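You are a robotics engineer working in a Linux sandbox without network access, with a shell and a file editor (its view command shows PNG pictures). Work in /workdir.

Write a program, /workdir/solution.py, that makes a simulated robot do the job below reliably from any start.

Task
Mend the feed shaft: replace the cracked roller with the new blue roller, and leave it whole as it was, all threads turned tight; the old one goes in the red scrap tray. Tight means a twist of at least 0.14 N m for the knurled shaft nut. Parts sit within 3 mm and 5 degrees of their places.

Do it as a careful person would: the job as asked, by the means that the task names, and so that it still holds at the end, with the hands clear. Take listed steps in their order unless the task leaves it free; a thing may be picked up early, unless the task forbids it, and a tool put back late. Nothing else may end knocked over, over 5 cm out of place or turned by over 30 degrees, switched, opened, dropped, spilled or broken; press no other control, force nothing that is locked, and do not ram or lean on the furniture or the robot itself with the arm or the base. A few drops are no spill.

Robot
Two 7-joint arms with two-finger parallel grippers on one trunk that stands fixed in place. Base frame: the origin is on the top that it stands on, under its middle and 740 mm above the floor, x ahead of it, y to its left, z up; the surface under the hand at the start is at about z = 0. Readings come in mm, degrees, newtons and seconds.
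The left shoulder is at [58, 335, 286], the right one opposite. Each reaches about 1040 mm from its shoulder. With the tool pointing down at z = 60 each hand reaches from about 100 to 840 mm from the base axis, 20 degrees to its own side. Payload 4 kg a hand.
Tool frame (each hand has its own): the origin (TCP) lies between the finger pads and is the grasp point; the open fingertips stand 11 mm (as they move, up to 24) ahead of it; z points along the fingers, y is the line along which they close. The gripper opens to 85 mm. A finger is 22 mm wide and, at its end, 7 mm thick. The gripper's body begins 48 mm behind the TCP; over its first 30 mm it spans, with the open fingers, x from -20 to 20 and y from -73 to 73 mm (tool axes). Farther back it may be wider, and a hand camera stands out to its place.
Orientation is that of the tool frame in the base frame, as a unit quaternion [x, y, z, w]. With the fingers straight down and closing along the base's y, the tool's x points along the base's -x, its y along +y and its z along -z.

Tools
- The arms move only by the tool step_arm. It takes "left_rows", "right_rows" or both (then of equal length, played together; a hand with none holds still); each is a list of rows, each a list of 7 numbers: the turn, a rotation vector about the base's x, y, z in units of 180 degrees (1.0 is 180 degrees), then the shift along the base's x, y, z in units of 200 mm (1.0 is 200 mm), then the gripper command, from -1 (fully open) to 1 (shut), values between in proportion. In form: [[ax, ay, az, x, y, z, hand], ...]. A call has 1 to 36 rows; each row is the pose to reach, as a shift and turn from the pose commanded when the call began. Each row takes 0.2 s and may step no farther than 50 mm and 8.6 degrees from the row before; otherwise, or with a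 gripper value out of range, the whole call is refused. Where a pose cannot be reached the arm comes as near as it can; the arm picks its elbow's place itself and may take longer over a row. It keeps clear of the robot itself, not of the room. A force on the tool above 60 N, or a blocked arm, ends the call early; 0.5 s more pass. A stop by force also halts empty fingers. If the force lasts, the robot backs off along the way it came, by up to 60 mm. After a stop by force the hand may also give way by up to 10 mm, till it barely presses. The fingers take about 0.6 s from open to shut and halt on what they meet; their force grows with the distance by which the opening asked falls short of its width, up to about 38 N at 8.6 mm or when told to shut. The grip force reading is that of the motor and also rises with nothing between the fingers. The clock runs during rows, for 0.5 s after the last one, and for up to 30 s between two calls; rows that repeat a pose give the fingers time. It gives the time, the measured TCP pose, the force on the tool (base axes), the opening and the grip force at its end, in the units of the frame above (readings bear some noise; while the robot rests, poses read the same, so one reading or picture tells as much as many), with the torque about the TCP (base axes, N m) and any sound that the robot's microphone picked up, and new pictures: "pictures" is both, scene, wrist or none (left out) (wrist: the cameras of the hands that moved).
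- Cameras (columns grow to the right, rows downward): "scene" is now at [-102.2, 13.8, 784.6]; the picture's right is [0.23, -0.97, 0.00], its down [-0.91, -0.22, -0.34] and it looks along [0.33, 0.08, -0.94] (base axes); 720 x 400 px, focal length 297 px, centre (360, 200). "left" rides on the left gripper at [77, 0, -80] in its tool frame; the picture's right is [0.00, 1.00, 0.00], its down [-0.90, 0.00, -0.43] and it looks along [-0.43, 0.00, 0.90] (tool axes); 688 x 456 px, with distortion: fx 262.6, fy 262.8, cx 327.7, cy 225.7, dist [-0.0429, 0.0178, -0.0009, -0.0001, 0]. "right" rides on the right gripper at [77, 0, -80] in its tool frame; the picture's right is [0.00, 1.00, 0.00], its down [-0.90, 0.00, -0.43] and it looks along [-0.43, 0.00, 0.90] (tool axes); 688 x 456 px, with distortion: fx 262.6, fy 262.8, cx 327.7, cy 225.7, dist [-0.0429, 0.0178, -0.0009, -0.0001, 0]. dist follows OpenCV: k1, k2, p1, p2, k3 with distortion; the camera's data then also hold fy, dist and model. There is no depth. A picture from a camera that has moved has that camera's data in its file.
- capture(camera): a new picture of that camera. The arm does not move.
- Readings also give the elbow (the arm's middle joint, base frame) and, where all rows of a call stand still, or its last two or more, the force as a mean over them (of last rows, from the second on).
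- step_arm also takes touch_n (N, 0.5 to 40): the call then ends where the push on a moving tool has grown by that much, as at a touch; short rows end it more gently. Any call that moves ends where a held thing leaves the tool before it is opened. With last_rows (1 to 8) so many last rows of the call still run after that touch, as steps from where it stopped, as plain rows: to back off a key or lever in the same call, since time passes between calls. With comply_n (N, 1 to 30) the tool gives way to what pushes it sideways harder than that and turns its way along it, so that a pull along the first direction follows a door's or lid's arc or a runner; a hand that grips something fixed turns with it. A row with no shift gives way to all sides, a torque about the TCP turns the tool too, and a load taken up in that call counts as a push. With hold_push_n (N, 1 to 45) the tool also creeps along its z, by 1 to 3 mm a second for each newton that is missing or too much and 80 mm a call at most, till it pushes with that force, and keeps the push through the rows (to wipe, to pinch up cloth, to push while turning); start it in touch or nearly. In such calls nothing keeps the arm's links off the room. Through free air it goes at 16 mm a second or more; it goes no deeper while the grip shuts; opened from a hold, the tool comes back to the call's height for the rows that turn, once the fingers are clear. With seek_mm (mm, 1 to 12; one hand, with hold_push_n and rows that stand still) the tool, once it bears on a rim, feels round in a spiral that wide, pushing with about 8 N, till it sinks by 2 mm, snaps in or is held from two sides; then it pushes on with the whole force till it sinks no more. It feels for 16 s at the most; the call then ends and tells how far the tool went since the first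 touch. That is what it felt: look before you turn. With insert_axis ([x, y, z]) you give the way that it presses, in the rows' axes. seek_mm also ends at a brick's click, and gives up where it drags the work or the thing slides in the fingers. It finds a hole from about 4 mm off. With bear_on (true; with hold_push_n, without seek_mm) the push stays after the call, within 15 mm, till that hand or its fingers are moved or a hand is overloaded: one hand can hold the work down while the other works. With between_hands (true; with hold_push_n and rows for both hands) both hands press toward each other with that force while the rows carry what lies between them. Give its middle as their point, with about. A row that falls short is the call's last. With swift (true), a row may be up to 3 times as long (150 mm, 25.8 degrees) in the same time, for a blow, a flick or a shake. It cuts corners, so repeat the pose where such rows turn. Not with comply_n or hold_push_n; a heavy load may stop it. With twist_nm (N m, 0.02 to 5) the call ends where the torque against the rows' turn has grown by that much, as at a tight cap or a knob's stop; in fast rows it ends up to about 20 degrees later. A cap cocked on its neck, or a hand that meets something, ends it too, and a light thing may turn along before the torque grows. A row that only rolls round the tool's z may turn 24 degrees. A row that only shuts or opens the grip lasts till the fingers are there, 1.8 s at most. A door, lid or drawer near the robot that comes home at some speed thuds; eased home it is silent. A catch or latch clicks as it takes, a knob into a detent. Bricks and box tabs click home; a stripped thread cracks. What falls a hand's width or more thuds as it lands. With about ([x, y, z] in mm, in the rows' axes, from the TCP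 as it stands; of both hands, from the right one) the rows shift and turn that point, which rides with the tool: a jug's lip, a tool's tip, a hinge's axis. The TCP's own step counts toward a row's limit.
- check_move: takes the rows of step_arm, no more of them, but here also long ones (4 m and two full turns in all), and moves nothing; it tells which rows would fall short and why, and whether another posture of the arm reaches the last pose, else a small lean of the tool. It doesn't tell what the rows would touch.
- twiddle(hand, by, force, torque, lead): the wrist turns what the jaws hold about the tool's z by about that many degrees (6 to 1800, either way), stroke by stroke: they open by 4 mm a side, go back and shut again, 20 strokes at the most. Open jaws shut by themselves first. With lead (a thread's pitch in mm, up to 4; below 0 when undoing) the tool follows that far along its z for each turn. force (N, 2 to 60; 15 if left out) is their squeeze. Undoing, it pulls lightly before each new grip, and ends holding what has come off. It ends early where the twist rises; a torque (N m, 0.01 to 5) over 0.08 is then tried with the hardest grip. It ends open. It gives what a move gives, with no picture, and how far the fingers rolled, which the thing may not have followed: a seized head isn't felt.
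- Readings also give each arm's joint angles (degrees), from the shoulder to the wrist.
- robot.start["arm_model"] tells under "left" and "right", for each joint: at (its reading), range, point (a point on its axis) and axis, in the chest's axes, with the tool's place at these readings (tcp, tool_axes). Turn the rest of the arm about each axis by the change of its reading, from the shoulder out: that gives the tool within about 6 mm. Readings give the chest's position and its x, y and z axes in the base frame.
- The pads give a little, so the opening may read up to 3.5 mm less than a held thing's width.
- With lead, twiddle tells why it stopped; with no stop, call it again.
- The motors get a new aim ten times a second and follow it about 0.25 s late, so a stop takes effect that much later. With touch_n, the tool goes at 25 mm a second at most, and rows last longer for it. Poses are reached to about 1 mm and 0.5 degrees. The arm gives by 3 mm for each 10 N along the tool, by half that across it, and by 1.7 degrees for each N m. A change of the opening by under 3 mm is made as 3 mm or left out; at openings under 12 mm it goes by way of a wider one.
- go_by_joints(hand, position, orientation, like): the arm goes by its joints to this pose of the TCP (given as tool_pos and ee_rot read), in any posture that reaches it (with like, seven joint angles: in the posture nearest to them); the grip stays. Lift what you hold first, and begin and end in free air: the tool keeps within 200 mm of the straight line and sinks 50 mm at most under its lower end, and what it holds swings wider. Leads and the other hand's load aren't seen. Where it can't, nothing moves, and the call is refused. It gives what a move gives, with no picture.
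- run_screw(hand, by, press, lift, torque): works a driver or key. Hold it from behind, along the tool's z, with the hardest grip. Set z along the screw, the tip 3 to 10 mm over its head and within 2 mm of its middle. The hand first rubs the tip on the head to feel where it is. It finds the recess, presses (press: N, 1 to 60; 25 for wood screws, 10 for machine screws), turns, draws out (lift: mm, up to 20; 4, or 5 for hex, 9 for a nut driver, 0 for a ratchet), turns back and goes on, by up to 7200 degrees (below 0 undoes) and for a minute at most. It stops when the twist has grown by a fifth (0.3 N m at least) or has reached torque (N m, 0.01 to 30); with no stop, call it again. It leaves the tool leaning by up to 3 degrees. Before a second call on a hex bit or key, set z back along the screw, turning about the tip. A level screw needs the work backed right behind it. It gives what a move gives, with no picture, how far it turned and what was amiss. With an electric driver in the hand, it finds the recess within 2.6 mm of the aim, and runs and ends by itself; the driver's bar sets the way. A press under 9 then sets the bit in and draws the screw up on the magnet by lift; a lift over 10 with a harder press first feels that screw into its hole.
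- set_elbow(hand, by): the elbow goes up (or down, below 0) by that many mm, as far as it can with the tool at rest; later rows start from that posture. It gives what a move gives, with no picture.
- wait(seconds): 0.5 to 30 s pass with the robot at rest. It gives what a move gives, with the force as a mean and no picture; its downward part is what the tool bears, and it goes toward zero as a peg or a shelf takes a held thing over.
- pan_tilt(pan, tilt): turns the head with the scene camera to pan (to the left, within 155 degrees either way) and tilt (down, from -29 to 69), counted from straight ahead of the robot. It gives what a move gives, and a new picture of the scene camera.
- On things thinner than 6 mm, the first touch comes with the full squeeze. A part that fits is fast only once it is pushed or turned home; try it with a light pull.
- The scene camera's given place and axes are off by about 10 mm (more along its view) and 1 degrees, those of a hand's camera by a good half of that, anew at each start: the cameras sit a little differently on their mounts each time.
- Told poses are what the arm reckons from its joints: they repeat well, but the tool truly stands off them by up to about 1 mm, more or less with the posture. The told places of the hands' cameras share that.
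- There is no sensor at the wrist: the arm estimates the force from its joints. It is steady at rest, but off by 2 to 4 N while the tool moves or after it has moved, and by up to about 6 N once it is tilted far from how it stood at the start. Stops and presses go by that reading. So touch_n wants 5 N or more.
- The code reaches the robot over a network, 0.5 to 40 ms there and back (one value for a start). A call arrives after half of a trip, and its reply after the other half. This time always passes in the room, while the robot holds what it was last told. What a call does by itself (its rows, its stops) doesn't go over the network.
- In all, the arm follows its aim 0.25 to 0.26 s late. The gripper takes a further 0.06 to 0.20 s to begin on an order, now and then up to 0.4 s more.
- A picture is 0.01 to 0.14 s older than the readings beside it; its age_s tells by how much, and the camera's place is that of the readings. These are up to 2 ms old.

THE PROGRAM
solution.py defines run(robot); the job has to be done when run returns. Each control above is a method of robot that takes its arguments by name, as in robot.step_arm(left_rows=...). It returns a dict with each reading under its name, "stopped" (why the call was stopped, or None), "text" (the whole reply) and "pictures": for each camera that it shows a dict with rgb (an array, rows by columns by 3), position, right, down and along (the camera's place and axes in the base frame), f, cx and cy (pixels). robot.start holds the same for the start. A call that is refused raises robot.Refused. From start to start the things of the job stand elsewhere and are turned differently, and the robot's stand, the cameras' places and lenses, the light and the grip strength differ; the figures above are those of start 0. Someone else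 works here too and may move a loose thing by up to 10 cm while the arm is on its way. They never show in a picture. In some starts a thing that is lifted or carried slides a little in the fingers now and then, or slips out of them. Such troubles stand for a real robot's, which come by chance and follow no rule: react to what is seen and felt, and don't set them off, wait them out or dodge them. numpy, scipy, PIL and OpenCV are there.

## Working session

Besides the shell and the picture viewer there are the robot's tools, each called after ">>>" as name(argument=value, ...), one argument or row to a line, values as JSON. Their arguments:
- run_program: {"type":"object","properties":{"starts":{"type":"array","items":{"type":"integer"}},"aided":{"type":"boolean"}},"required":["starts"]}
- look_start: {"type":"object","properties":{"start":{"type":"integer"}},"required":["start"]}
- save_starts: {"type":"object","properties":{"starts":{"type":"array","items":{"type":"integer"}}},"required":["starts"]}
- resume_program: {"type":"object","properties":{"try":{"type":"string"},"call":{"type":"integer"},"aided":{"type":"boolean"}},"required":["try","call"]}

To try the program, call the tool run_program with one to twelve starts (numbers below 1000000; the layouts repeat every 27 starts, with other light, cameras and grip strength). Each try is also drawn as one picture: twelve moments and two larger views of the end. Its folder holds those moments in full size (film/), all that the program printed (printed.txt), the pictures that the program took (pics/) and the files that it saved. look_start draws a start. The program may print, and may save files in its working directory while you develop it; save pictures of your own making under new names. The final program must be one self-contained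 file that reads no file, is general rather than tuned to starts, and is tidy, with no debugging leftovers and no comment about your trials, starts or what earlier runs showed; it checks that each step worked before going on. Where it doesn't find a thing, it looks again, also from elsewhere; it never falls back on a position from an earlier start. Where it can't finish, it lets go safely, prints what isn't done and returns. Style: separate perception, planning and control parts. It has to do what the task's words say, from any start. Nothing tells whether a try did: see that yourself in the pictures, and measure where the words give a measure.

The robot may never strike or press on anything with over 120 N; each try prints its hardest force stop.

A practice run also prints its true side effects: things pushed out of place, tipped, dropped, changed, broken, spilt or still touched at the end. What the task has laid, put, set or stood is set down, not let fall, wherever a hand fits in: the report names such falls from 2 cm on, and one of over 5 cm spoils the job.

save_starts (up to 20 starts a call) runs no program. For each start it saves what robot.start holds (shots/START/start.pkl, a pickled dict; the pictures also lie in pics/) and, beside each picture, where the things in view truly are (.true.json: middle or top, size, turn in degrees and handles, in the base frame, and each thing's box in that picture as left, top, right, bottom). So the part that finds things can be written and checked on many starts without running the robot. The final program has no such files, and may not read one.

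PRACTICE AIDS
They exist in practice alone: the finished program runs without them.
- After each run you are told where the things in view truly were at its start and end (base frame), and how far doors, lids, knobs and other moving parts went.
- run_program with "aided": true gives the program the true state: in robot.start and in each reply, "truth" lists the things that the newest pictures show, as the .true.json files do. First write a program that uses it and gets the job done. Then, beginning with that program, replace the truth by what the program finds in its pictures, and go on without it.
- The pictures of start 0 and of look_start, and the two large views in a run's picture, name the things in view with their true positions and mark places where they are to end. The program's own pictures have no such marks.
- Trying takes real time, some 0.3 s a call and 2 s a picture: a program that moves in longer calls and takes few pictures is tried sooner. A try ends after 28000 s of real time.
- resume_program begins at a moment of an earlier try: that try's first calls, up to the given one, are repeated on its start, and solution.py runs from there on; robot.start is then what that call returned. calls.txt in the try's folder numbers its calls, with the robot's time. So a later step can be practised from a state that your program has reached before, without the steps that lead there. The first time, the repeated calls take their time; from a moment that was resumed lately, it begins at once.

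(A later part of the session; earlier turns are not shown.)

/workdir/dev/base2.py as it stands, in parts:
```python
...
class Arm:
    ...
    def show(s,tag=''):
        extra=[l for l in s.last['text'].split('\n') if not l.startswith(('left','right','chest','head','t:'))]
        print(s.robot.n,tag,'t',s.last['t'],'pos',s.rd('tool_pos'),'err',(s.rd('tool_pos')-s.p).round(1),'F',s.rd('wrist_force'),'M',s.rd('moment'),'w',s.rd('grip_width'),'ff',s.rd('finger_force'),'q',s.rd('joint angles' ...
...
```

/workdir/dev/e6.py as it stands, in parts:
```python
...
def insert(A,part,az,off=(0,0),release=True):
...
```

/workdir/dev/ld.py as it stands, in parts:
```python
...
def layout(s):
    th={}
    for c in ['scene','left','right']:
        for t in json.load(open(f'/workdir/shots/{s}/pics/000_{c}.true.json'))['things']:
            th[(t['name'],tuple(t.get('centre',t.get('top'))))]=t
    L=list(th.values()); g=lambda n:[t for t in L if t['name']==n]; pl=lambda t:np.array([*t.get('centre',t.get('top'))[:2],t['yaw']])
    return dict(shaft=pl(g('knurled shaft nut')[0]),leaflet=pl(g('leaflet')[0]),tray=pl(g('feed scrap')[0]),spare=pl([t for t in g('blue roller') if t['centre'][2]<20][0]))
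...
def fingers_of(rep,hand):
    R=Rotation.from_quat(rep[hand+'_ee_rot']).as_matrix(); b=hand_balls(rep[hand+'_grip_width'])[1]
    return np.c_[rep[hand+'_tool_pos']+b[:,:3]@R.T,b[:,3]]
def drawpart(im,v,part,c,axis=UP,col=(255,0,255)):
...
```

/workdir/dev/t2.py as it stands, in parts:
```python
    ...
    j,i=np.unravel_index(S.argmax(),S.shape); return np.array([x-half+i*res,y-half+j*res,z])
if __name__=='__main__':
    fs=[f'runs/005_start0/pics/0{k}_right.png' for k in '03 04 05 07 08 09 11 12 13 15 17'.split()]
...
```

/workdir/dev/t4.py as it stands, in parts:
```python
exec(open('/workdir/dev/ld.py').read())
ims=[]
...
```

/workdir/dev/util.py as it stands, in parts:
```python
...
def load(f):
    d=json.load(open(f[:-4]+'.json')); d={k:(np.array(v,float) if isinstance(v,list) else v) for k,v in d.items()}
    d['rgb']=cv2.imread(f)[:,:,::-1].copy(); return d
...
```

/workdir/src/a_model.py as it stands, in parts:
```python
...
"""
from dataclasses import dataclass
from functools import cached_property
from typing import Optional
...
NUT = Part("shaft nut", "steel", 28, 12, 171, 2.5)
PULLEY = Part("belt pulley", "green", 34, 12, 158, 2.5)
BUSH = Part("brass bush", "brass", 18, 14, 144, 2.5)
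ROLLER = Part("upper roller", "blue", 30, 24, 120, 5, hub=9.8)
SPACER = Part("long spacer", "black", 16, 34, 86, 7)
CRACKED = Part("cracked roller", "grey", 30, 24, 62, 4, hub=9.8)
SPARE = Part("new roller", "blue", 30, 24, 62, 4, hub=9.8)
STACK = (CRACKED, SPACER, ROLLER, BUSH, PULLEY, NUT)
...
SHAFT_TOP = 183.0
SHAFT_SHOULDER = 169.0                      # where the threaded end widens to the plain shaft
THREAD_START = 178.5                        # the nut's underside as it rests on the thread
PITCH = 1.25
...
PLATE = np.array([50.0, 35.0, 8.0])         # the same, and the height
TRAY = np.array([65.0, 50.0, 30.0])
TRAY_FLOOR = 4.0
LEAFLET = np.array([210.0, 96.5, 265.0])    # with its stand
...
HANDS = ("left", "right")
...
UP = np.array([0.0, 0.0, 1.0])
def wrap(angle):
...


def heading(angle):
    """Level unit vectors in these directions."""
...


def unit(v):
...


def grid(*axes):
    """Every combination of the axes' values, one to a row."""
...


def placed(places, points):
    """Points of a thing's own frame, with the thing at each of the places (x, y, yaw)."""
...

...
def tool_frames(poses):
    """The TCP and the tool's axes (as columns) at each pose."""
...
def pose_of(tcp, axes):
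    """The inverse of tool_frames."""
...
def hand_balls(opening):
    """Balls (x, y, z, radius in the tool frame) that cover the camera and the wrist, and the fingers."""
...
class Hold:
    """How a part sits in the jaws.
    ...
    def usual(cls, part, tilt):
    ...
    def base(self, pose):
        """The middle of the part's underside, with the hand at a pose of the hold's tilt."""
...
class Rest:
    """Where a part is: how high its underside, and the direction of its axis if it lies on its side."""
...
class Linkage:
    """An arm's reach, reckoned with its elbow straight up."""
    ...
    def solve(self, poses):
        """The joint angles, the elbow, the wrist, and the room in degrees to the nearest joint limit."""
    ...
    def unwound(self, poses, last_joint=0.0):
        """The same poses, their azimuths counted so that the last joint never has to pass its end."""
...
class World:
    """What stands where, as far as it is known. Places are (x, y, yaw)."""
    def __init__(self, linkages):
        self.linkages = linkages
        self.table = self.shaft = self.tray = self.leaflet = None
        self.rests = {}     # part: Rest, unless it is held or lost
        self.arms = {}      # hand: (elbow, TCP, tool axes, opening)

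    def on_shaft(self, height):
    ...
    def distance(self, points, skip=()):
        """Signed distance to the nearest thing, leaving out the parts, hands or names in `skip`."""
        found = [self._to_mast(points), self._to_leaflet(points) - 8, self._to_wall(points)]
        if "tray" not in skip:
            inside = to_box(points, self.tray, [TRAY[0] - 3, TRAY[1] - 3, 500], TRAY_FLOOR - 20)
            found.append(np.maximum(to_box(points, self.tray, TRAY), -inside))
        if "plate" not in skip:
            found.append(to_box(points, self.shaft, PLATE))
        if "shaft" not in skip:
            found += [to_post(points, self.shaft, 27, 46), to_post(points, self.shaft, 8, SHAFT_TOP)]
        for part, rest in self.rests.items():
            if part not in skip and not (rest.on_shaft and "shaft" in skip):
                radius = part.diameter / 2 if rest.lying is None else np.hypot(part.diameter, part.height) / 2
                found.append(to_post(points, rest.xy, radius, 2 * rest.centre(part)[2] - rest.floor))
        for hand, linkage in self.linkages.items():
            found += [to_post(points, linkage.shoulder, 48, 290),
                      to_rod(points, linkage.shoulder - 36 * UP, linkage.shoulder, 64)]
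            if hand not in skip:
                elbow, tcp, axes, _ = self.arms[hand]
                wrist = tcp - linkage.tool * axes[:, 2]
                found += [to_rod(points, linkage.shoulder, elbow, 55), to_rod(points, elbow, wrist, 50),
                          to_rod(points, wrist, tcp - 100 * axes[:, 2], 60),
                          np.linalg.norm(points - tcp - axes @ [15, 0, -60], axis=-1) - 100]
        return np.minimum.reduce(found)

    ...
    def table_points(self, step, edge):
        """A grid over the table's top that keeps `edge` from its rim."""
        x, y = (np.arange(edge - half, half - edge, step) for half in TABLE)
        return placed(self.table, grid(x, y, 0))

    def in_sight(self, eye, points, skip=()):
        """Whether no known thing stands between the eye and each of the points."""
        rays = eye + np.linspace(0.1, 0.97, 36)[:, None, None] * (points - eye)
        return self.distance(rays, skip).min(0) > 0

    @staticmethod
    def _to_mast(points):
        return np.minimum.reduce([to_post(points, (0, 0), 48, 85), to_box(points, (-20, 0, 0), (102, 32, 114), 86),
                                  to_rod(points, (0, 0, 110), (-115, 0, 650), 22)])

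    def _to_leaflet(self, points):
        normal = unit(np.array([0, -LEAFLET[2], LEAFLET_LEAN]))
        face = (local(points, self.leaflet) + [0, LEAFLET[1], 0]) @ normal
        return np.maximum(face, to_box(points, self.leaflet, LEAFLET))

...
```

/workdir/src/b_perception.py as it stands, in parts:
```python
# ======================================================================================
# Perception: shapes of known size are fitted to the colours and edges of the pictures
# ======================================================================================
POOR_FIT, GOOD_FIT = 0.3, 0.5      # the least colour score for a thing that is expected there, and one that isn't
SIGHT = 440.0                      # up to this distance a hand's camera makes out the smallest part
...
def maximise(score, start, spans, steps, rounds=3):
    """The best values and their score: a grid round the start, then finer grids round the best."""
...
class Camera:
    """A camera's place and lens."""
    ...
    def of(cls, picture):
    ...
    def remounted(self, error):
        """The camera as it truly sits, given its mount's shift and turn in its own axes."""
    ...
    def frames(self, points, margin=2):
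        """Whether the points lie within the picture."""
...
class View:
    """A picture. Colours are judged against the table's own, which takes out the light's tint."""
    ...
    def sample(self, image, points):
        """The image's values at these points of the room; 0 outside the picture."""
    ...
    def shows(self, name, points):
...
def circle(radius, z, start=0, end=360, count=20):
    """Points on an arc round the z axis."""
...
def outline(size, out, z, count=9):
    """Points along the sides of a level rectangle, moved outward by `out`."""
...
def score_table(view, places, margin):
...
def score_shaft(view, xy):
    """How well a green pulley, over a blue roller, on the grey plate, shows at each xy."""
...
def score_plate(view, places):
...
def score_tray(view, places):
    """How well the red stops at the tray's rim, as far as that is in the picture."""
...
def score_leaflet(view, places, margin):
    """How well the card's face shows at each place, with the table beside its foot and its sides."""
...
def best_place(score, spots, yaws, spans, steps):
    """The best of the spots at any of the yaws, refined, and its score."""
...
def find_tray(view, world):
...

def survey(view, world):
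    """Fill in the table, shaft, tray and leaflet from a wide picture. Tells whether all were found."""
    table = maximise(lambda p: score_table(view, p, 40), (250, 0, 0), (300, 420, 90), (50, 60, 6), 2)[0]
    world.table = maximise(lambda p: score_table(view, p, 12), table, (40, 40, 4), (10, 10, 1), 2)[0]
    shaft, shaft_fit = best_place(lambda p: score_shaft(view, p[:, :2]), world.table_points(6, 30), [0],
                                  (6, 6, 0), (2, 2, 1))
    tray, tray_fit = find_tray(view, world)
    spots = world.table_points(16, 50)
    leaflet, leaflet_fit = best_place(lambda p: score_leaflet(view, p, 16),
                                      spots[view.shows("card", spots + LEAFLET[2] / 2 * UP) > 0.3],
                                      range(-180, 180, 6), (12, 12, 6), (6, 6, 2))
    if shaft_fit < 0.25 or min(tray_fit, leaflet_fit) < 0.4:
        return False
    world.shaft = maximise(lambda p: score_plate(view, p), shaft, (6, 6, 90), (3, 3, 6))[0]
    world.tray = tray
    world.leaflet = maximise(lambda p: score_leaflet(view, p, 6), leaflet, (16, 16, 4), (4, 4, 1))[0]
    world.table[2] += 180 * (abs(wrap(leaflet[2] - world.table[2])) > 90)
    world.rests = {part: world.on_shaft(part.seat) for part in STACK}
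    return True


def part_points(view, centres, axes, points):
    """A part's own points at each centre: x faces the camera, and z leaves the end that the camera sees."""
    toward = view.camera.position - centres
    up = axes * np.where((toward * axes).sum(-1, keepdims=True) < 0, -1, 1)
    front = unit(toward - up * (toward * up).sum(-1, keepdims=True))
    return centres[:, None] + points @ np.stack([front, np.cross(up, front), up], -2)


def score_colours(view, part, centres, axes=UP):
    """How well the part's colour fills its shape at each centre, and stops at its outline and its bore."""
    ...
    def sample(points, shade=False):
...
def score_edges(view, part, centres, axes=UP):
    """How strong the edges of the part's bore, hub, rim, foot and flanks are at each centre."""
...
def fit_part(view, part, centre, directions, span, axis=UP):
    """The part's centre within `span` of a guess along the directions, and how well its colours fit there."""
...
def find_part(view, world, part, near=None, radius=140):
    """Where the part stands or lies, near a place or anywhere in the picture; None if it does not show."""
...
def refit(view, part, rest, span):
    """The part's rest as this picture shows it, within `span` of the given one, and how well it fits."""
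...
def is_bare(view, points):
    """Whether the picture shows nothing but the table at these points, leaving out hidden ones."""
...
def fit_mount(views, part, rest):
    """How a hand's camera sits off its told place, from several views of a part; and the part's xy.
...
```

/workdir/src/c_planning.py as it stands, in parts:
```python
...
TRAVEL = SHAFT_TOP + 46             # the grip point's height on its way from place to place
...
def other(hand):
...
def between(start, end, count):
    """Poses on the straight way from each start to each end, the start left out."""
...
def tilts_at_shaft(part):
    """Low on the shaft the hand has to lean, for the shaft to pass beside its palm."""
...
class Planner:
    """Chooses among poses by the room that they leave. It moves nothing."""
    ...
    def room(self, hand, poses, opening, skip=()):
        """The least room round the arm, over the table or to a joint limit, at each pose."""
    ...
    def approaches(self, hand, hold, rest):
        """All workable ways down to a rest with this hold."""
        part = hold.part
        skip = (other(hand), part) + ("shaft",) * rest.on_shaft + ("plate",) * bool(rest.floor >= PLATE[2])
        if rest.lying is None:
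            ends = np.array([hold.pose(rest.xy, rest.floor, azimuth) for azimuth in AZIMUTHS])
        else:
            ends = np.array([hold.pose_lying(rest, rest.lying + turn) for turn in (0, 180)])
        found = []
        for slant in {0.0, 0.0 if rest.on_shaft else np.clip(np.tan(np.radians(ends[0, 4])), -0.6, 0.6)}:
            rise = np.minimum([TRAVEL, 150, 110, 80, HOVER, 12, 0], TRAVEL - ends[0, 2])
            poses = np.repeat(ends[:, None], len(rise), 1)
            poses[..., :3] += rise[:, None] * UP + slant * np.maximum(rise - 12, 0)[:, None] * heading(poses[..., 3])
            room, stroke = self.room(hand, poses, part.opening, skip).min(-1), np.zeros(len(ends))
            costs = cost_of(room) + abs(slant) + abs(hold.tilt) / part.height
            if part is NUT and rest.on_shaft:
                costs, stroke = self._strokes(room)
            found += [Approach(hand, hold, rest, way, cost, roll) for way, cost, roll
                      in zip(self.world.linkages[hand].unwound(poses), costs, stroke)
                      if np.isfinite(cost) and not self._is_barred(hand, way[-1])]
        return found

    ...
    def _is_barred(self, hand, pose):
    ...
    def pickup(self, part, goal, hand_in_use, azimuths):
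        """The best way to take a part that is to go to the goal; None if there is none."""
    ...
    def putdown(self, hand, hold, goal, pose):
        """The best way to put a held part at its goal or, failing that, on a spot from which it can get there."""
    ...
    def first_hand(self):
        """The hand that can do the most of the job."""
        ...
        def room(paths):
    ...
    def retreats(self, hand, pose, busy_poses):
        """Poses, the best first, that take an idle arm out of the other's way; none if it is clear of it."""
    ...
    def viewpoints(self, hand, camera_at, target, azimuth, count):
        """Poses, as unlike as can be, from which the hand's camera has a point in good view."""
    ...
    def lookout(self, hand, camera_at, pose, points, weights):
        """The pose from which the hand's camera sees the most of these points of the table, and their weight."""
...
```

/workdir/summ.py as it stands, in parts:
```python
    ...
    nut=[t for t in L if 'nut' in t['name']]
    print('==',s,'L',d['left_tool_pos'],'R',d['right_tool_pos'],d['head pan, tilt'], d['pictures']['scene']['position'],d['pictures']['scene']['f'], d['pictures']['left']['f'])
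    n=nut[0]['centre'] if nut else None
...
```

```bash
cd /workdir && python3 -c "
import pickle; s=pickle.load(open('shots/18/start.pkl','rb')); print(list(s), s['head pan, tilt'], s['pictures']['left'].keys(), s['arm_model']['left']['axis'][6], s['left_joint angles'], s['right_joint angles'])"
cat > src/d_control.py <<'E'


# ======================================================================================
# Control: one arm's moves, grip and camera
# ======================================================================================

ROW_TURN, ROW_ROLL = 7.2, 21.0      # degrees in one row: any turn, and a pure roll of the wrist
CALL_ROWS = 30


class Setback(Exception):
    """A step did not work out, but can be tried again."""


class Unfinished(Exception):
    """The job cannot be finished."""


class Arm:
    """Moves a hand through poses, keeping track of the pose that the robot was last told."""

    def __init__(self, robot, hand, world):
        self.robot, self.hand, self.world = robot, hand, world
        self.opening = 85.0     # as told; 0 is shut
        self.hold = None
        self.mount = None       # the error of its camera's mount, once measured
        self._note(robot.start)
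        self._adopt_reading()
        camera = Camera.of(robot.start["pictures"][hand])
        self._camera = Camera(camera.lens, (camera.position - self.tcp) @ self.axes, self.axes.T @ camera.axes)

    @property
    def pose(self):
        """The pose as told."""
        return self.world.linkages[self.hand].unwound(pose_of(self.tcp, self.axes), self._reading("joint angles")[6])

    @property
    def measured(self):
        """The pose as read."""
        pose = pose_of(self.read_tcp, self.read_axes)
        pose[3] = self.pose[3] + wrap(pose[3] - self.pose[3])
        return pose

    def grips(self, part):
        return -5 < self.width - part.diameter < 2.5

    def move(self, poses, step=40.0, touch=None):
        """Go straight through the poses, `step` a row. Tells whether a touch of that force ended it."""
        path = [self.pose]
        for pose in np.reshape(poses, (-1, 5)):
            change = pose - path[-1]
            count = max(np.linalg.norm(change[:3]) / step, np.linalg.norm(change[3:]) / ROW_TURN, 1)
            path += list(between(path[-1], pose, int(np.ceil(count))))
        path = np.array(path[1:] + path[-1:] * (step > 10))
        for first in range(0, len(path), CALL_ROWS):
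            start = self.tcp
            if self._play(*tool_frames(path[first:first + CALL_ROWS]), **({"touch_n": touch} if touch else {})):
                if touch is None:
                    raise Setback(f"the {self.hand} arm was stopped on its way")
                if np.linalg.norm((path[-1] - path[0])[:2]) < 0.1 and np.linalg.norm((self.tcp - start)[:2]) < 4:
                    self.tcp, self.axes = np.r_[tool_frames(path[-1])[0][:2], self.tcp[2]], tool_frames(path[-1])[1]
                return True
        if np.linalg.norm(self.read_tcp - self.tcp) > 8:
            self._adopt_reading()
            raise Setback(f"the {self.hand} arm fell short")
        return False

    def shift(self, by, step, touch=None):
        return self.move(self.pose + np.r_[by, 0, 0], step, touch)

    def settle(self, pose):
        """Go to a pose in free air, and make up for what the readings say is missing."""
        self.move(pose, step=15)
        for _ in range(2):
            if np.linalg.norm((self.measured - pose)[:2]) > 0.8:
                self._adopt_reading()
                self.move(pose, step=5)

    def resync(self):
        """In free air: take the readings as the pose told, if the two have drifted apart."""
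        error = np.abs(self.measured - self.pose)
        if error[:3].max() > 1.6 or error[3:].max() > 1.2 or abs(self.read_axes[2, 1] - self.axes[2, 1]) > 0.02:
            self._adopt_reading()

    def jaws(self, opening):
        self.opening = opening
        self._play(self.tcp[None], self.axes[None])

    def roll(self, by, rise, opening, twist=None):
        """Set the jaws, then roll the wrist, rising a little. Tells whether that much twist ended it."""
        self.opening = opening
        share = np.linspace(0, 1, int(np.ceil(abs(by) / ROW_ROLL)) + 1)[:, None]
        up = -self.axes[:, 2]
        axes = Rotation.from_rotvec(share * by * up, degrees=True).as_matrix() @ self.axes
        return self._play(self.tcp + share * rise * up, axes, **({"twist_nm": twist} if twist else {}))

    def seek(self, width):
        """Feel round, pressing down, till the held part sinks."""
        self._play(np.tile(self.tcp, (3, 1)), np.tile(self.axes, (3, 1, 1)),
                   hold_push_n=8, seek_mm=width, insert_axis=[0, 0, -1])
        self._adopt_reading()

    def can_follow(self, poses):
        """Whether the robot reckons that the hand can go through these poses."""
        path = [self.pose]
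        for pose in poses:
            path += list(between(path[-1], pose, int(np.linalg.norm((pose - path[-1])[3:]) / 45) + 1))
        reply = self.robot.check_move(**{f"{self.hand}_rows": self._rows(*tool_frames(path[1:]))})
        return "would fall short" not in reply["text"]

    def camera_at(self, pose):
        tcp, axes = tool_frames(pose)
        return Camera(self._camera.lens, tcp + axes @ self._camera.position, axes @ self._camera.axes)

    def look(self):
        picture = self.robot.capture(camera=self.hand)["pictures"][self.hand]
        camera = Camera.of(picture) if self.mount is None else Camera.of(picture).remounted(self.mount)
        fingers = hand_balls(self.width)[1]
        fingers[:, :3] = self.read_tcp + fingers[:, :3] @ self.read_axes.T
        return View(picture, camera, self.world.open_table(camera, self.hand), fingers)

    def _reading(self, name):
        return np.array(self._reply[f"{self.hand}_{name}"], float)

    def _note(self, reply):
        self._reply = reply
        self.read_tcp = self._reading("tool_pos")
        self.read_axes = Rotation.from_quat(self._reading("ee_rot")).as_matrix()
        self.width = float(self._reading("grip_width"))
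        self.world.arms[self.hand] = (self._reading("elbow"), self.read_tcp, self.read_axes)

    def _adopt_reading(self):
        self.tcp, self.axes = self.read_tcp, self.read_axes

    def _rows(self, tcps, axes):
        turns = Rotation.from_matrix(axes @ self.axes.T).as_rotvec(degrees=True)
        for i in range(1, len(turns)):
            if np.linalg.norm(turns[i] - turns[i - 1]) > 180:
                turns[i] -= 360 * unit(turns[i])
        return np.c_[turns / 180, (tcps - self.tcp) / 200, np.full(len(tcps), 1 - 2 * self.opening / 85)].tolist()

    def _play(self, tcps, axes, **options):
        """One call of step_arm. Tells whether it was stopped early."""
        self._note(self.robot.step_arm(**{f"{self.hand}_rows": self._rows(tcps, axes)}, **options))
        self.tcp, self.axes = tcps[-1], axes[-1]
        stopped = self._reply["stopped"]
        if stopped:
            self._adopt_reading()
        if self.hold and (not self.grips(self.hold.part) or "left the tool" in (stopped or "")):
            part, self.hold = self.hold.part, None
            self.world.last_seen[part] = self.measured[:2]
            raise Setback(f"the {part.name} has slipped from the fingers")
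        return bool(stopped)
E
cat > src/e_job.py <<'E'


# ======================================================================================
# The job
# ======================================================================================

STEPS = ([(part, "table") for part in (NUT, PULLEY, BUSH, ROLLER, SPACER)] + [(CRACKED, "tray")]
         + [(part, "shaft") for part in (SPARE, SPACER, ROLLER, BUSH, PULLEY, NUT)])
ATTEMPTS = 10
SEATING_TWIST = 0.2


class Job:
    """Takes the parts to their goals one by one, checking each step and trying again after a setback."""

    def __init__(self, robot):
        self.robot = robot
        self.world = World({hand: Linkage(robot.start, hand) for hand in HANDS})
        self.planner = Planner(self.world)
        self.arms = {hand: Arm(robot, hand, self.world) for hand in HANDS}
        self.arm = None         # the one at work
        self.way = None         # the approach that it is on, if it is not at the height for travel
        self.gripped_at = None  # where its camera saw the held part when it took it, in the tool's axes
        self.nut_tight = False
        self.steps = list(STEPS)

    def run(self):
        self.survey()
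        while self.steps:
            self.deliver(*self.steps[0])
            self.steps.pop(0)
        self.withdraw()

    def deliver(self, part, goal):
        for _ in range(ATTEMPTS):
            try:
                if self.arm.hold is None:
                    self.ascend()
                    if self.arm.mount is None:
                        self.measure_shaft()
                    for needed in dict.fromkeys([SPARE, part]):
                        if needed not in self.world.rests:
                            self.search(needed)
                    if self.is_at(part, goal):
                        return
                    self.fetch(part, goal)
                self.ascend()
                self.put(goal)
                if self.is_at(part, goal):
                    return
            except Setback as setback:
                print(f"Trying again: {setback}.")
        raise Unfinished(f"the {part.name} could not be brought to the {goal}")

    def is_at(self, part, goal):
        rest = self.world.rests.get(part)
        if rest is None or rest.on_shaft != (goal == "shaft"):
            return False
        if goal == "shaft":
            return abs(rest.floor - part.seat) < 2 and (part is not NUT or self.nut_tight)
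        return goal == "table" or rest.floor == TRAY_FLOOR

    # ---- finding things ----

    def survey(self):
        """Find the fixed things with the head's camera, and choose the hand to begin with."""
        views, ahead = [], grid(np.arange(100, 300, 10), np.arange(-250, 250, 10), 0)
        for turn in (-25, 25, 0, -70, 70):
            pan = float(np.clip(self.robot.start["head pan, tilt"][0] + turn, -150, 150))
            picture = self.robot.pan_tilt(pan=pan, tilt=69)["pictures"]["scene"]
            views.insert(0, View(picture, Camera.of(picture), ahead))
            if len(views) >= 3 and survey(views, self.world):
                break
        else:
            raise Unfinished("the shaft, the tray and the leaflet were not all found")
        spare = find_part(views[0], self.world, SPARE)
        if spare:
            self.world.rests[SPARE] = spare
        self.arm = self.arms[self.planner.first_hand()]

    def measure_shaft(self):
        """Correct the survey from close by, and with that the mount of the hand's camera."""
        arm, world = self.arm, self.world
        ways = self.planner.approaches(arm.hand, Hold.usual(NUT, 0), world.rests[NUT])
        azimuth = min(ways, key=lambda way: way.cost).azimuth if ways else arm.pose[3]
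        high = np.r_[world.shaft[:2], LEAFLET[2]]
        for pose in self.planner.viewpoints(arm.hand, arm.camera_at, high, azimuth, 3):
            self.travel(pose, 85)
            xy = find_shaft_top(arm.look(), world.shaft[:2])
            if xy is not None:
                break
        else:
            raise Unfinished("the hand's camera does not find the shaft")
        world.shift(xy - world.shaft[:2])
        views, xy = self.calibrate(NUT, azimuth)
        world.shift(xy - world.shaft[:2])
        refine_survey(views, world)

    def calibrate(self, part, azimuth):
        """Measure the mount of the hand's camera on a part. Gives the views and the part's xy."""
        arm, rest = self.arm, self.world.rests[part]
        poses = self.planner.viewpoints(arm.hand, arm.camera_at, rest.centre(part) + part.height / 2 * UP, azimuth, 5)
        if poses and abs(poses[-1][3] - arm.pose[3]) < abs(poses[0][3] - arm.pose[3]):
            poses.reverse()
        views = []
        for pose in poses:
            self.travel(pose, 85)
            views.append(arm.look())
        result = fit_mount(views, part, rest)
        if result is None:
            raise Setback(f"the {arm.hand} camera could not be measured on the {part.name}")
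        arm.mount, xy = result
        return views, xy

    def notice_changes(self, view):
        """Bring the places of the tray and the loose parts up to date, as far as the view has them."""
        world = self.world
        if tray_has_moved(view, world):
            place, fit = find_tray(view, world)
            if fit > GOOD_FIT:
                world.tray = place
        for part, rest in list(world.rests.items()):
            if not rest.on_shaft and has_gone(view, world, part):
                self.relocate(view, part)

    def relocate(self, view, part):
        """Look for a part that is not where it was; if this view does not show it, it counts as lost."""
        self.world.last_seen[part] = self.world.rests.pop(part).xy
        rest = find_part(view, self.world, part, self.world.last_seen[part])
        if rest:
            self.world.rests[part] = rest

    def search(self, part):
        """Look over the shaft and the table, beginning where the part was last seen, till it is found."""
        world = self.world
        near = world.last_seen.get(part, world.shaft[:2])
        if part in world.last_seen and self.look_on_shaft(part):
            return
        points = world.table_points(25, 10)
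        points = points[world.distance(points + 15 * UP, (*HANDS, "tray", "plate")) > 10] + 10 * UP
        weights = 1 / (1 + (np.linalg.norm(points[:, :2] - near, axis=-1) / 120) ** 3)
        for _ in range(16):
            arms = [arm for arm in self.arms.values() if arm is self.arm or arm.mount is not None or _ >= 4]
            offers = [(*self.planner.lookout(arm.hand, arm.camera_at, arm.pose, points, weights), arm) for arm in arms]
            pose, _, self.arm = max(offers, key=lambda offer: offer[1] * (3 if offer[2] is self.arm else 1))
            if pose is None:
                break
            self.travel(pose, 85)
            view = self.arm.look()
            self.notice_changes(view)
            rest = find_part(view, world, part)
            if rest:
                world.rests[part] = rest
                return
            weights[in_view(view, world, points)] *= 0.02
        raise Unfinished(f"the {part.name} was not found")

    def look_on_shaft(self, part):
        """See whether a lost part has slid down the shaft."""
        arm, world = self.arm, self.world
        below = max([rest.floor + known.height for known, rest in world.rests.items() if rest.on_shaft] + [SPARE.seat])
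        if np.linalg.norm(world.last_seen[part] - world.shaft[:2]) > 40:
            return False
        ways = self.planner.approaches(arm.hand, Hold.usual(part, tilts_at_shaft(part)[0]), world.on_shaft(part.seat))
        if not ways:
            return False
        self.travel(min(ways, key=lambda way: way.cost + abs(way.azimuth - arm.pose[3]) / 30).poses[0], 85)
        height = find_on_shaft(arm.look(), world, part, below)
        if height is not None:
            world.rests[part] = world.on_shaft(height)
        return height is not None

    # ---- getting about ----

    def travel(self, pose, opening=None):
        """Take the working hand to a pose in free air, with the other arm out of its way."""
        arm = self.arm
        arm.resync()
        self.make_way(between(arm.pose, pose, 5))
        if opening is not None:
            arm.opening = opening
        route = self.planner.route(arm.hand, arm.pose, pose, max(arm.opening, arm.width))
        if route is None or not arm.can_follow(route):
            self.planner.barred.append((arm.hand, pose))
            raise Setback(f"there is no free way for the {arm.hand} arm")
        for leg in route:
            arm.move(leg)

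    def make_way(self, poses):
        """Move the idle arm aside, if the working one would come near it at these poses."""
        idle = self.arms[other(self.arm.hand)]
        idle.resync()
        for pose in self.planner.retreats(idle.hand, idle.pose, poses):
            route = self.planner.route(idle.hand, idle.pose, pose, idle.width)
            if route and idle.can_follow(route):
                for leg in route:
                    idle.move(leg)
                return

    def begin(self, way, opening=None):
        """Go to the top of an approach, and make sure that the hand can get down it."""
        top = way.poses[0]
        sweep = [way.poses[-1] + [0, 0, 0, side * way.stroke, 0] for side in (-1, 1) if way.stroke]
        self.make_way(np.vstack([between(self.arm.pose, top, 5), way.poses, *sweep]))
        self.travel(top, opening)
        if not self.arm.can_follow([*way.poses[1:], *sweep]):
            self.planner.barred.append((way.hand, top))
            raise Setback(f"the {way.hand} arm cannot get down to the {way.hold.part.name}'s place from this side")
        self.way = way

    def ascend(self):
        """Go back up the approach that the hand is on."""
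        arm, way = self.arm, self.way
        if way is None:
            return
        if arm.hold is None and arm.opening < way.hold.part.opening:
            arm.jaws(way.hold.part.opening)
        if way.rest.on_shaft:
            clear = SHAFT_TOP + 5 + way.hold.below - arm.pose[2]
            if arm.hold and clear > 0 and arm.shift(clear * UP, 5, touch=25):
                raise Setback(f"the {way.hold.part.name} sticks on the shaft")
            arm.shift(max(TRAVEL - arm.pose[2], 0) * UP, 20)
        else:
            arm.move([pose for pose in way.poses[::-1] if pose[2] > arm.pose[2] + 1], step=30)
        self.way = None

    # ---- taking a part ----

    def fetch(self, part, goal):
        way = self.planner.pickup(part, goal, self.arm.hand, {hand: arm.pose[3] for hand, arm in self.arms.items()})
        if way is None:
            raise Unfinished(f"no hand can get at the {part.name}")
        self.arm = self.arms[way.hand]
        if self.arm.mount is None:
            xy = self.calibrate(part, way.azimuth)[1]
            if not way.rest.on_shaft:
                way.poses[:, :2] += xy - way.rest.xy
                way.rest.xy = xy
        self.begin(way, part.opening)
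        if way.rest.on_shaft:
            self.take_from_shaft(way)
        else:
            self.take_from_table(way)

    def take_from_table(self, way):
        arm, part = self.arm, way.hold.part
        arm.move(way.poses[1:-2])
        self.aim(way, -3)
        if arm.move(way.poses[-2:], step=5, touch=12):
            self.relocate(arm.look(), part)
            raise Setback(f"the fingers met something over the {part.name}")
        self.aim(way, -1)
        self.grasp(way)

    def aim(self, way, stage):
        """Look at the part from this stage of the approach, and move the approach and the hand onto it."""
        arm, part = self.arm, way.hold.part
        view = arm.look()
        rest, fit = refit(view, part, way.rest, 14 if stage < -1 else 6)
        if fit < POOR_FIT:
            self.relocate(view, part)
            raise Setback(f"the {part.name} is not where it was")
        self.world.rests[part] = rest
        self.notice_changes(view)
        way.poses[:, :2] += rest.xy - way.rest.xy
        if rest.lying is not None:
            way.poses[:, 3] += wrap(rest.lying - way.rest.lying)
        way.rest = rest
        if self.planner.room_along(way) < 0:
            raise Setback(f"there is no room for the hand at the {part.name}")
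        if np.abs(arm.measured - way.poses[stage])[[0, 1, 3]].max() > 1:
            arm.settle(way.poses[stage])

    def grasp(self, way):
        """Shut the jaws on the part, and see how it sits in them."""
        arm, part = self.arm, way.hold.part
        if arm.opening:
            arm.jaws(0)
        rest = self.world.rests.pop(part)
        if not arm.grips(part):
            self.world.last_seen[part] = rest.xy
            raise Setback(f"the jaws shut at {arm.width:.0f} mm, which is not the {part.name}")
        arm.hold = way.hold
        self.gripped_at = None
        if not rest.on_shaft and rest.lying is None:
            view, pose = arm.look(), arm.measured
            seen = refit(view, part, rest, 4)[0]
            arm.hold = replace(way.hold, out=(seen.xy - pose[:2]) @ heading(pose[3])[:2], below=pose[2] - rest.floor)
            self.gripped_at = fit_held(view, arm.hold, pose)

    def take_from_shaft(self, way):
        arm, part = self.arm, way.hold.part
        arm.move(way.poses[-1] + [0, 0, min(15, TRAVEL - way.poses[-1, 2]), 0, 0], step=15)
        if arm.move(way.poses[-1], step=5, touch=15):
            raise Setback(f"the fingers met something over the {part.name}")
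        if part is NUT:
            self.unscrew(way)
        self.grasp(way)

    def unscrew(self, way):
        """Undo the nut stroke by stroke, till a light pull lifts it."""
        arm, rest = self.arm, self.world.rests[NUT]
        self.nut_tight = False
        stroke = 2 * way.stroke
        arm.roll(-way.stroke, 0, NUT.opening)
        for _ in range(int(10 * 360 / stroke)):
            rise = min(PITCH * stroke / 360, THREAD_START - rest.floor)
            arm.roll(stroke, rise, 0)
            if not arm.grips(NUT):
                return
            rest.floor += rise
            if rest.floor > THREAD_START - 0.8 * PITCH and not arm.shift(10 * UP, 2, touch=8):
                return
            arm.roll(-stroke, 0, NUT.opening)
            self.recentre(way.hold.pose(rest.xy, rest.floor, way.azimuth - way.stroke))
        raise Setback("the nut does not come off")

    def recentre(self, pose):
        """With open jaws between two strokes: go back to the stroke's start if the hand has strayed."""
        self.arm.resync()
        if np.abs(self.arm.pose - pose).max() > 0.3:
            self.arm.move(pose, step=5)

    # ---- putting it down ----

    def put(self, goal):
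        arm = self.arm
        way = self.planner.putdown(arm.hand, arm.hold, goal, arm.pose)
        if way is None:
            raise Unfinished(f"there is no place to put the {arm.hold.part.name}")
        self.begin(way)
        view = arm.look()
        self.notice_slide(view, way)
        self.notice_changes(view)
        if not way.rest.on_shaft:
            self.set_down(way, view)
        elif way.hold.part is NUT:
            self.screw_on(way)
        else:
            self.slide_on(way)

    def notice_slide(self, view, way):
        """Make up for it if the part has slid in the fingers."""
        arm = self.arm
        if self.gripped_at is None:
            return
        seen = fit_held(view, arm.hold, arm.measured)
        out, up = seen - self.gripped_at
        print("slide", np.round([out, up], 1))
        if abs(out - 0.9 * up) > 1.5 or abs(up) > 3:
            self.gripped_at = seen
            arm.hold = way.hold = replace(arm.hold, out=arm.hold.out + out, below=arm.hold.below - up)
            way.poses[:, :3] -= out * heading(way.azimuth) + up * UP

    def underside(self):
        """The height of the held part's underside."""
        return self.arm.hold.base(self.arm.measured)[2]

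    def lower(self, height, step, touch):
        """Lower the held part till its underside is at this height. Tells whether it touched before."""
        return self.arm.shift((height + self.arm.hold.below - self.arm.pose[2]) * UP, step, touch)

    def release(self, rest):
        part, self.arm.hold = self.arm.hold.part, None
        self.world.rests[part] = rest
        self.arm.jaws(part.opening)

    def set_down(self, way, view):
        """Stand the held part on the table or in the tray."""
        arm, part, floor = self.arm, way.hold.part, way.rest.floor
        self.check_spot(way, view)
        arm.move(way.poses[1:-2])
        if floor == TRAY_FLOOR:
            view = arm.look()
            self.notice_changes(view)
            self.check_spot(way, view)
        touched = arm.move(way.poses[-2], step=10, touch=10 if floor == TRAY_FLOOR else None)
        for _ in range(3):
            before = self.underside()
            touched = self.lower(floor - 8, 2, touch=5)
            if not touched or self.underside() < floor + 2 or self.underside() > before - 1.5:
                break
        if not touched or self.underside() > floor + 9:
            self.planner.taken.append(way.rest.xy)
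            raise Setback(f"the {part.name} did not come to stand at the right height")
        self.release(Rest(arm.hold.base(arm.measured)[:2], floor))
        arm.move(way.poses[-2:-4:-1], step=20)
        view = arm.look()
        self.notice_changes(view)
        if part in self.world.rests:
            rest, fit = refit(view, part, self.world.rests[part], 8)
            if fit < POOR_FIT:
                self.relocate(view, part)
                raise Setback(f"the {part.name} does not stand where it was put")
            self.world.rests[part] = rest

    def check_spot(self, way, view):
        """Make sure that the tray is still there, or that the spot of the table is bare."""
        if way.rest.floor == TRAY_FLOOR:
            if np.linalg.norm(self.world.tray[:2] - way.rest.xy) > 8:
                raise Setback("the tray has been moved")
        elif not is_bare(view, np.r_[way.rest.xy, 0] + np.vstack([circle(r, 0) for r in (8, 20, 32)])):
            self.planner.taken.append(way.rest.xy)
            raise Setback("the spot for the part is not bare")

    def meet_shaft(self, way, depth):
        """Bring the held part's bore over the shaft's end, and down to this height, feeling for the way."""
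        arm, part = self.arm, way.hold.part
        arm.settle(arm.hold.pose(way.rest.xy, SHAFT_TOP + 5, way.azimuth))
        self.lower(depth - 4, 2.5, touch=6)
        for width in (4, 4, 7):
            if self.underside() < depth:
                break
            arm.seek(width if self.underside() > THREAD_START - 3 else 2)
        if self.underside() >= depth:
            raise Setback(f"the {part.name} does not go onto the shaft")

    def slide_on(self, way):
        """Put the held part on the shaft and take it down to its seat."""
        part = way.hold.part
        self.meet_shaft(way, SHAFT_SHOULDER - 5)
        for _ in range(3):
            if self.underside() > part.seat + 1.5:
                self.lower(part.seat - 4, 5, touch=12)
        if self.underside() > part.seat + 5:
            raise Setback(f"the {part.name} does not go down to its seat")
        self.release(self.world.on_shaft(part.seat))

    def screw_on(self, way):
        """Set the nut on its thread, run it down stroke by stroke, and tighten it."""
        arm, stroke = self.arm, 2 * way.stroke
        self.meet_shaft(way, THREAD_START + 2.5)
        hold, rest = replace(arm.hold, out=0.0), self.world.on_shaft(THREAD_START)
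        arm.shift(-UP, 5)
        arm.roll(way.stroke, 0, 0)
        arm.hold, self.world.rests[NUT] = None, rest
        for _ in range(int(8.5 * 360 / stroke)):
            start = arm.pose[3]
            met_twist = arm.roll(-stroke, -min(PITCH * stroke / 360, rest.floor - NUT.seat), 0, twist=SEATING_TWIST)
            rest.floor = max(rest.floor - PITCH * (start - arm.pose[3]) / 360, NUT.seat)
            if not arm.grips(NUT):
                break
            if met_twist and rest.floor < NUT.seat + PITCH:
                self.tighten(way)
                return
            arm.roll(way.azimuth + way.stroke - arm.pose[3], 0, NUT.opening)
            self.recentre(hold.pose(rest.xy, rest.floor, way.azimuth + way.stroke))
        self.world.last_seen[NUT] = self.world.rests.pop(NUT).xy
        raise Setback("the nut does not run down its thread")

    def tighten(self, way):
        self.world.rests[NUT].floor = NUT.seat
        self.nut_tight = True

    # ---- ending ----

    def withdraw(self):
        self.ascend()
        self.arm.shift(50 * UP, 30)

    def give_up(self, reason):
        """Put down what is held, clear the hands, and tell what is left to do."""
        try:
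            if self.arm and self.arm.hold:
                self.ascend()
                self.put("table")
            if self.arm:
                self.ascend()
        except (Setback, Unfinished, self.robot.Refused) as trouble:
            print(f"The hand could not be cleared: {trouble}.")
        print(f"Not finished: {reason}.")
        print("Left to do: " + ", ".join(f"{part.name} to the {goal}" for part, goal in self.steps) + ".")


def run(robot):
    job = Job(robot)
    try:
        job.run()
    except (Setback, Unfinished, robot.Refused) as reason:
        job.give_up(reason)
    else:
        print("Done: the new roller is on the shaft, the nut is tight, and the cracked roller is in the tray.")
E
python3 - <<'E'
p='/workdir/src/a_model.py'; s=open(p).read()
s=s.replace("import dataclass\n","import dataclass, replace\n")
s=s.replace("        self.arms = {}      # hand: (elbow, TCP, tool axes, opening)\n","        self.last_seen = {}     # part: xy, once it has been lost\n        self.arms = {}          # hand: (elbow, TCP, tool axes)\n").replace("        self.rests = {}     #","        self.rests = {}         #")
s=s.replace("elbow, tcp, axes, _ = self.arms","elbow, tcp, axes = self.arms")
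s=s.replace('''    def in_sight(''','''    def open_table(self, camera, hand):
        """The nearest points of bare table that this hand's camera should have in its picture."""
        points = self.table_points(18, 30)
        points = points[camera.frames(points) & (self.distance(points, HANDS) > 20)]
        points = points[np.argsort(np.linalg.norm(points - camera.position, axis=-1))[:300]]
        return points[self.in_sight(camera.position, points, (hand,))]

    def in_sight(''')
open(p,'w').write(s)
p='/workdir/src/c_planning.py'; s=open(p).read()
s=s.replace('''        part = hold.part
        skip = (other(hand), part) + ("shaft",) * rest.on_shaft + ("plate",) * bool(rest.floor >= PLATE[2])
''','''        part, skip = hold.part, self._touchable(hand, hold.part, rest)
''')
s=s.replace('''    @staticmethod
    def _strokes''','''    def room_along(self, way):
        part = way.hold.part
        return self.room(way.hand, way.poses, part.opening, self._touchable(way.hand, part, way.rest)).min()

    @staticmethod
    def _touchable(hand, part, rest):
        """What the hand may come close to at this rest. The other arm will make way."""
        return (other(hand), part) + ("shaft",) * rest.on_shaft + ("plate",) * bool(rest.floor >= PLATE[2])

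    @staticmethod
    def _strokes''').replace("self._is_barred(hand, way[-1])","self._is_barred(hand, way[0])")
open(p,'w').write(s)
p='/workdir/src/b_perception.py'; s=open(p).read()
a=s.index("def survey"); b=s.index("def part_points")
s=s[:a]+'''def survey(views, world):
    """Fill in the table from all the wide views, and the things on it from the first. Tells whether they were found."""
    view, table = views[0], (250, 0, 0)
    for margin, spans, steps in ((40, (300, 420, 90), (50, 60, 6)), (12, (40, 40, 4), (10, 10, 1))):
        table = maximise(lambda p: sum(score_table(v, p, margin) for v in views), table, spans, steps, 2)[0]
    world.table = table
    shaft, shaft_fit = best_place(lambda p: score_shaft(view, p[:, :2]), world.table_points(6, 30), [0],
                                  (6, 6, 0), (2, 2, 1))
    tray, tray_fit = find_tray(view, world)
    spots = world.table_points(16, 50)
    leaflet, leaflet_fit = best_place(lambda p: score_leaflet(view, p, 16),
                                      spots[view.shows("card", spots + LEAFLET[2] / 2 * UP) > 0.3],
                                      range(-180, 180, 6), (12, 12, 6), (6, 6, 2))
    if shaft_fit < 0.25 or min(tray_fit, leaflet_fit) < 0.4:
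        return False
    world.shaft = maximise(lambda p: score_plate(view, p), shaft, (6, 6, 90), (3, 3, 6))[0]
    world.tray = tray
    world.leaflet = maximise(lambda p: score_leaflet(view, p, 6), leaflet, (16, 16, 4), (4, 4, 1))[0]
    world.table[2] += 180 * (abs(wrap(leaflet[2] - world.table[2])) > 90)
    world.rests = {part: world.on_shaft(part.seat) for part in STACK}
    return True


def refine_survey(views, world):
    """Correct the plate's turn and the places of the tray and the spare from the views of a hand's camera."""
    world.shaft[2] = maximise(lambda p: sum(score_plate(v, p) for v in views), world.shaft, (0, 0, 12), (1, 1, 3))[0][2]
    fits = [maximise(lambda p: score_tray(view, p), world.tray, (18, 18, 6), (3, 3, 2), 2) for view in views]
    tray, fit = max(fits, key=lambda found: found[1])
    if fit > 0.7:
        world.tray = tray
    hint = world.rests.pop(SPARE, None)
    found = [(rest, view) for view in views for rest in [find_part(view, world, SPARE)] if rest]
    if found:
        hint = min(found, key=lambda pair: np.linalg.norm(pair[0].centre(SPARE) - pair[1].camera.position))[0]
    if hint:
        world.rests[SPARE] = hint


'''+s[b:]
s+='''

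def find_shaft_top(view, near):
    """The xy of the nut over the pulley, within 50 mm of a guess; None if they do not show."""
    def colours(xy):
        return [score_colours(view, part, np.c_[xy, np.full(len(xy), part.seat + part.height / 2)]) for part in (NUT, PULLEY)]

    def score(xy):
        return sum(colours(xy)) + score_edges(view, NUT, np.c_[xy, np.full(len(xy), NUT.seat + NUT.height / 2)])

    xy = maximise(score, near, (50, 50), (1.5, 1.5), 2)[0]
    return xy if np.min(colours(xy[None])) > 0.2 else None


def find_on_shaft(view, world, part, lowest):
    """The height of a part's underside on the shaft, at `lowest` or above; None if it does not show there."""
    span = (SHAFT_TOP - lowest) / 2 + 2
    centre = np.r_[world.shaft[:2], (SHAFT_TOP + lowest + part.height) / 2]
    centre = fit_part(view, part, centre, [UP], span)[0]
    if fit_part(view, part, centre, np.eye(3)[:2], 1)[1] < POOR_FIT:
        return None
    height = centre[2] - part.height / 2
    return lowest if height < lowest + 5 and part is not NUT else height


def fit_held(view, hold, pose):
    """How far out from the grip point, and how far up, the held part's centre shows."""
    directions = np.array([heading(pose[3]), UP])
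    centre = fit_part(view, hold.part, hold.base(pose) + hold.part.height / 2 * UP, directions, 9)[0]
    return directions @ (centre - pose[:3])


def in_view(view, world, points, skip=()):
    """Whether the points are in the picture, near enough, and hidden by no finger or known thing."""
    return (view.camera.frames(points, 15) & (view.sample(view.free, points) > 0.99)
            & (np.linalg.norm(points - view.camera.position, axis=-1) < SIGHT)
            & world.in_sight(view.camera.position, points, (*HANDS, *skip)))


def has_gone(view, world, part):
    """Whether the view shows bare table where a part should be."""
    points = world.rests[part].centre(part) + circle(part.diameter / 4, part.height / 4, count=12)
    return in_view(view, world, points, (part, "tray")).all() and view.shows("table", points).mean() > 0.85


def tray_has_moved(view, world):
    """Whether the view shows bare table where some of the tray should be."""
    points = placed(world.tray, outline(TRAY, -9, TRAY[2] - 4))
    return (view.shows("table", points) * in_view(view, world, points, ("tray",))).mean() > 0.15
'''
open(p,'w').write(s)
E
cat > dev/p1.py <<'E'
# offline planner check on the true layouts
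exec(open('/workdir/dev/ld.py').read())
def mkworld(s):
    st=start(s); L=layout(s); w=World({h:Linkage(st,h) for h in HANDS})
    w.shaft,w.tray,w.leaflet=L['shaft'],L['tray'],L['leaflet']; y=L['shaft'][2]
    w.table=np.r_[placed(L['shaft'],np.array([[0,122.,0]]))[0][:2],y]
    if s==18: w.table=np.array([285,-190,-46.])
    if s==19: w.table=np.array([208,-50,-48.])
    w.rests={p:w.on_shaft(p.seat) for p in STACK}; w.rests[SPARE]=Rest(L['spare'][:2]); poses={}
    for h in HANDS:
        R=Rotation.from_quat(st[h+'_ee_rot']).as_matrix(); t=np.array(st[h+'_tool_pos']); w.arms[h]=(np.array(st[h+'_elbow']),t,R)
        poses[h]=w.linkages[h].unwound(pose_of(t,R),st[h+'_joint angles'][6])
    return st,w,poses
if __name__=='__main__':
  for s in map(int,sys.argv[1:]):
    t0=time.time(); st,w,poses=mkworld(s); P=Planner(w); hand=P.first_hand(); out=[]
    def setpose(h,p):
        poses[h]=p; t,R=tool_frames(p); w.arms[h]=(w.linkages[h].solve(p)[1],t,R)
    def go(way,op):
        h=way.hand; o=other(h); sweep=[way.poses[-1]+[0,0,0,k*way.stroke,0] for k in (-1,1) if way.stroke]
        for c in P.retreats(o,poses[o],np.vstack([between(poses[h],way.poses[0],5),way.poses,*sweep])):
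            r=P.route(o,poses[o],c,85)
            if r: out.append(f'[park {o} {c.round()} legs{len(r)}]'); setpose(o,c); break
        r=P.route(h,poses[h],way.poses[0],op); setpose(h,way.poses[0])
        return f"{h[0]}{way.azimuth:.0f}/{way.hold.tilt:.0f} r{P.room_along(way):.0f}"+(f' ±{way.stroke:.0f}' if way.stroke else '')+(' NOROUTE' if r is None else ' via' if len(r)>1 else '')
    for part,goal in STEPS:
        for k in range(3):
            way=P.pickup(part,goal,hand,{h:poses[h][3] for h in HANDS})
            if way is None: out.append(part.name+' NOPICK'); break
            hand=way.hand; a=go(way,part.opening); del w.rests[part]
            put=P.putdown(hand,way.hold,goal,poses[hand])
            if put is None: out.append(part.name+' NOPUT'); break
            b=go(put,part.diameter); w.rests[part]=put.rest
            out.append(f"{part.name.split()[-1][:3]}:{a}>{b}"+('' if put.rest.on_shaft or put.rest.floor else f'@{put.rest.xy.round()}'))
            if goal=='table' or put.rest.on_shaft or put.rest.floor: break
    print(s,f'{time.time()-t0:.0f}s',' | '.join(out))
E
python3 dev/p1.py 0 8 18 25
```

```text
['stopped', 'text', 't', 'left_tool_pos', 'left_ee_rot', 'left_wrist_force', 'left_moment', 'left_grip_width', 'left_finger_force', 'left_joint angles', 'left_elbow', 'right_tool_pos', 'right_ee_rot', 'right_wrist_force', 'right_moment', 'right_grip_width', 'right_finger_force', 'right_joint angles', 'right_elbow', 'chest position', 'chest axes', 'head pan, tilt', 'pictures', 'arm_model'] [-77.3, 52.4] dict_keys(['position', 'right', 'down', 'along', 'f', 'cx', 'cy', 'fy', 'dist', 'model', 'age_s', 'rgb']) [0.0, 0.0002, -1.0] [42.9, 38.9, -9.9, 39.3, 6.3, 102.1, 130.8] [-5.0, 1.6, 15.9, 90.5, -0.5, 88.0, -159.1]
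0 4s nut:r140/0 r48 ±70>r120/0 r31@[258. 134.] | pul:r120/0 r48>r120/0 r24@[238. 208.] | bus:r120/0 r48>r110/0 r31@[248.  59.] | rol:r110/0 r48>r110/0 r25@[268. -15.] | [park left [386. 655. 330. 155.   0.] legs1] | [park left [-265.  655.  330.  245.    0.] legs1] | spa:r150/30 r30>r-10/30 r31 via@[160. 248.] | rol:r0/30 r34>r0/30 r14 | rol:r170/0 r22>r170/0 r46@[ 46. 150.] | rol:r30/30 r19 via>r10/30 r28 | spa:r-10/30 r31>r-10/30 r40 | rol:r-10/0 r25>r-10/0 r48 | bus:r-10/0 r31>r-10/0 r48 | pul:r-10/0 r27>r-10/0 r48 | nut:r20/0 r45>r20/0 r48 ±70
8 4s [park left [385. 655. 330. 155.   0.] legs1] | nut:r180/0 r47 ±60>r180/0 r25@[173.  88.] | pul:r180/0 r47>r140/0 r26@[175. 163.] | [park left [-170.  728.  330.  230.    0.] legs1] | bus:r140/0 r44>r110/0 r31 via@[208. 237.] | rol:r120/0 r25 via>r130/0 r23 via@[269. 265.] | spa:r20/30 r27 via>r-40/30 r25@[181. 313.] | rol:r20/30 r27>r160/30 r5 via | rol:r20/30 r17 via>r20/30 r27 | spa:r-40/30 r25>r-40/30 r31 | rol:r20/0 r23>r20/0 r47 | bus:r20/0 r36>r20/0 r47 | pul:r20/0 r25>r20/0 r47 | nut:r0/0 r36>r0/0 r47 ±60
18 3s [park right [-265. -655.  330. -245.    0.] legs1] | nut:l30/0 r29 ±40>l30/0 r29@[ 253. -200.] | pul:l30/0 r26>l30/0 r25@[  94. -187.] | bus:l30/0 r25>l30/0 r41@[ 180. -146.] | rol:l30/0 r22>l30/0 r32@[ 327. -212.] | spa:l30/30 r44>l0/30 r34@[ 117. -102.] | rol:l50/30 r49>l50/30 r13 | rol:l90/30 r10>l80/30 r39 | spa:l0/30 r34>l10/30 r27 | rol:l10/0 r32>l10/0 r22 | bus:l10/0 r35>l10/0 r25 | pul:l10/0 r26>l10/0 r26 | nut:l30/0 r29>l30/0 r29 ±40
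25 4s nut:r150/0 r41 ±70>r150/0 r29@[173.  48.] | [park left [-170.  728.  330.  230.    0.] legs1] | pul:r150/0 r41>r150/0 r40@[ 69. 140.] | bus:r150/0 r41>r150/0 r30@[381. -91.] | rol:r150/0 r41>r150/0 r28@[ 10. 186.] | spa:r170/30 r28>r130/30 r22@[98. 79.] | rol:r-40/30 r35 via>r-0/30 r15 | rol:r260/30 r15 via>r220/30 r29 | spa:r130/30 r22>r170/30 r28 | rol:r170/0 r28>r170/0 r45 | bus:r170/0 r30>r170/0 r45 | pul:r170/0 r44>r170/0 r45 | nut:r150/0 r29>r150/0 r41 ±70
```

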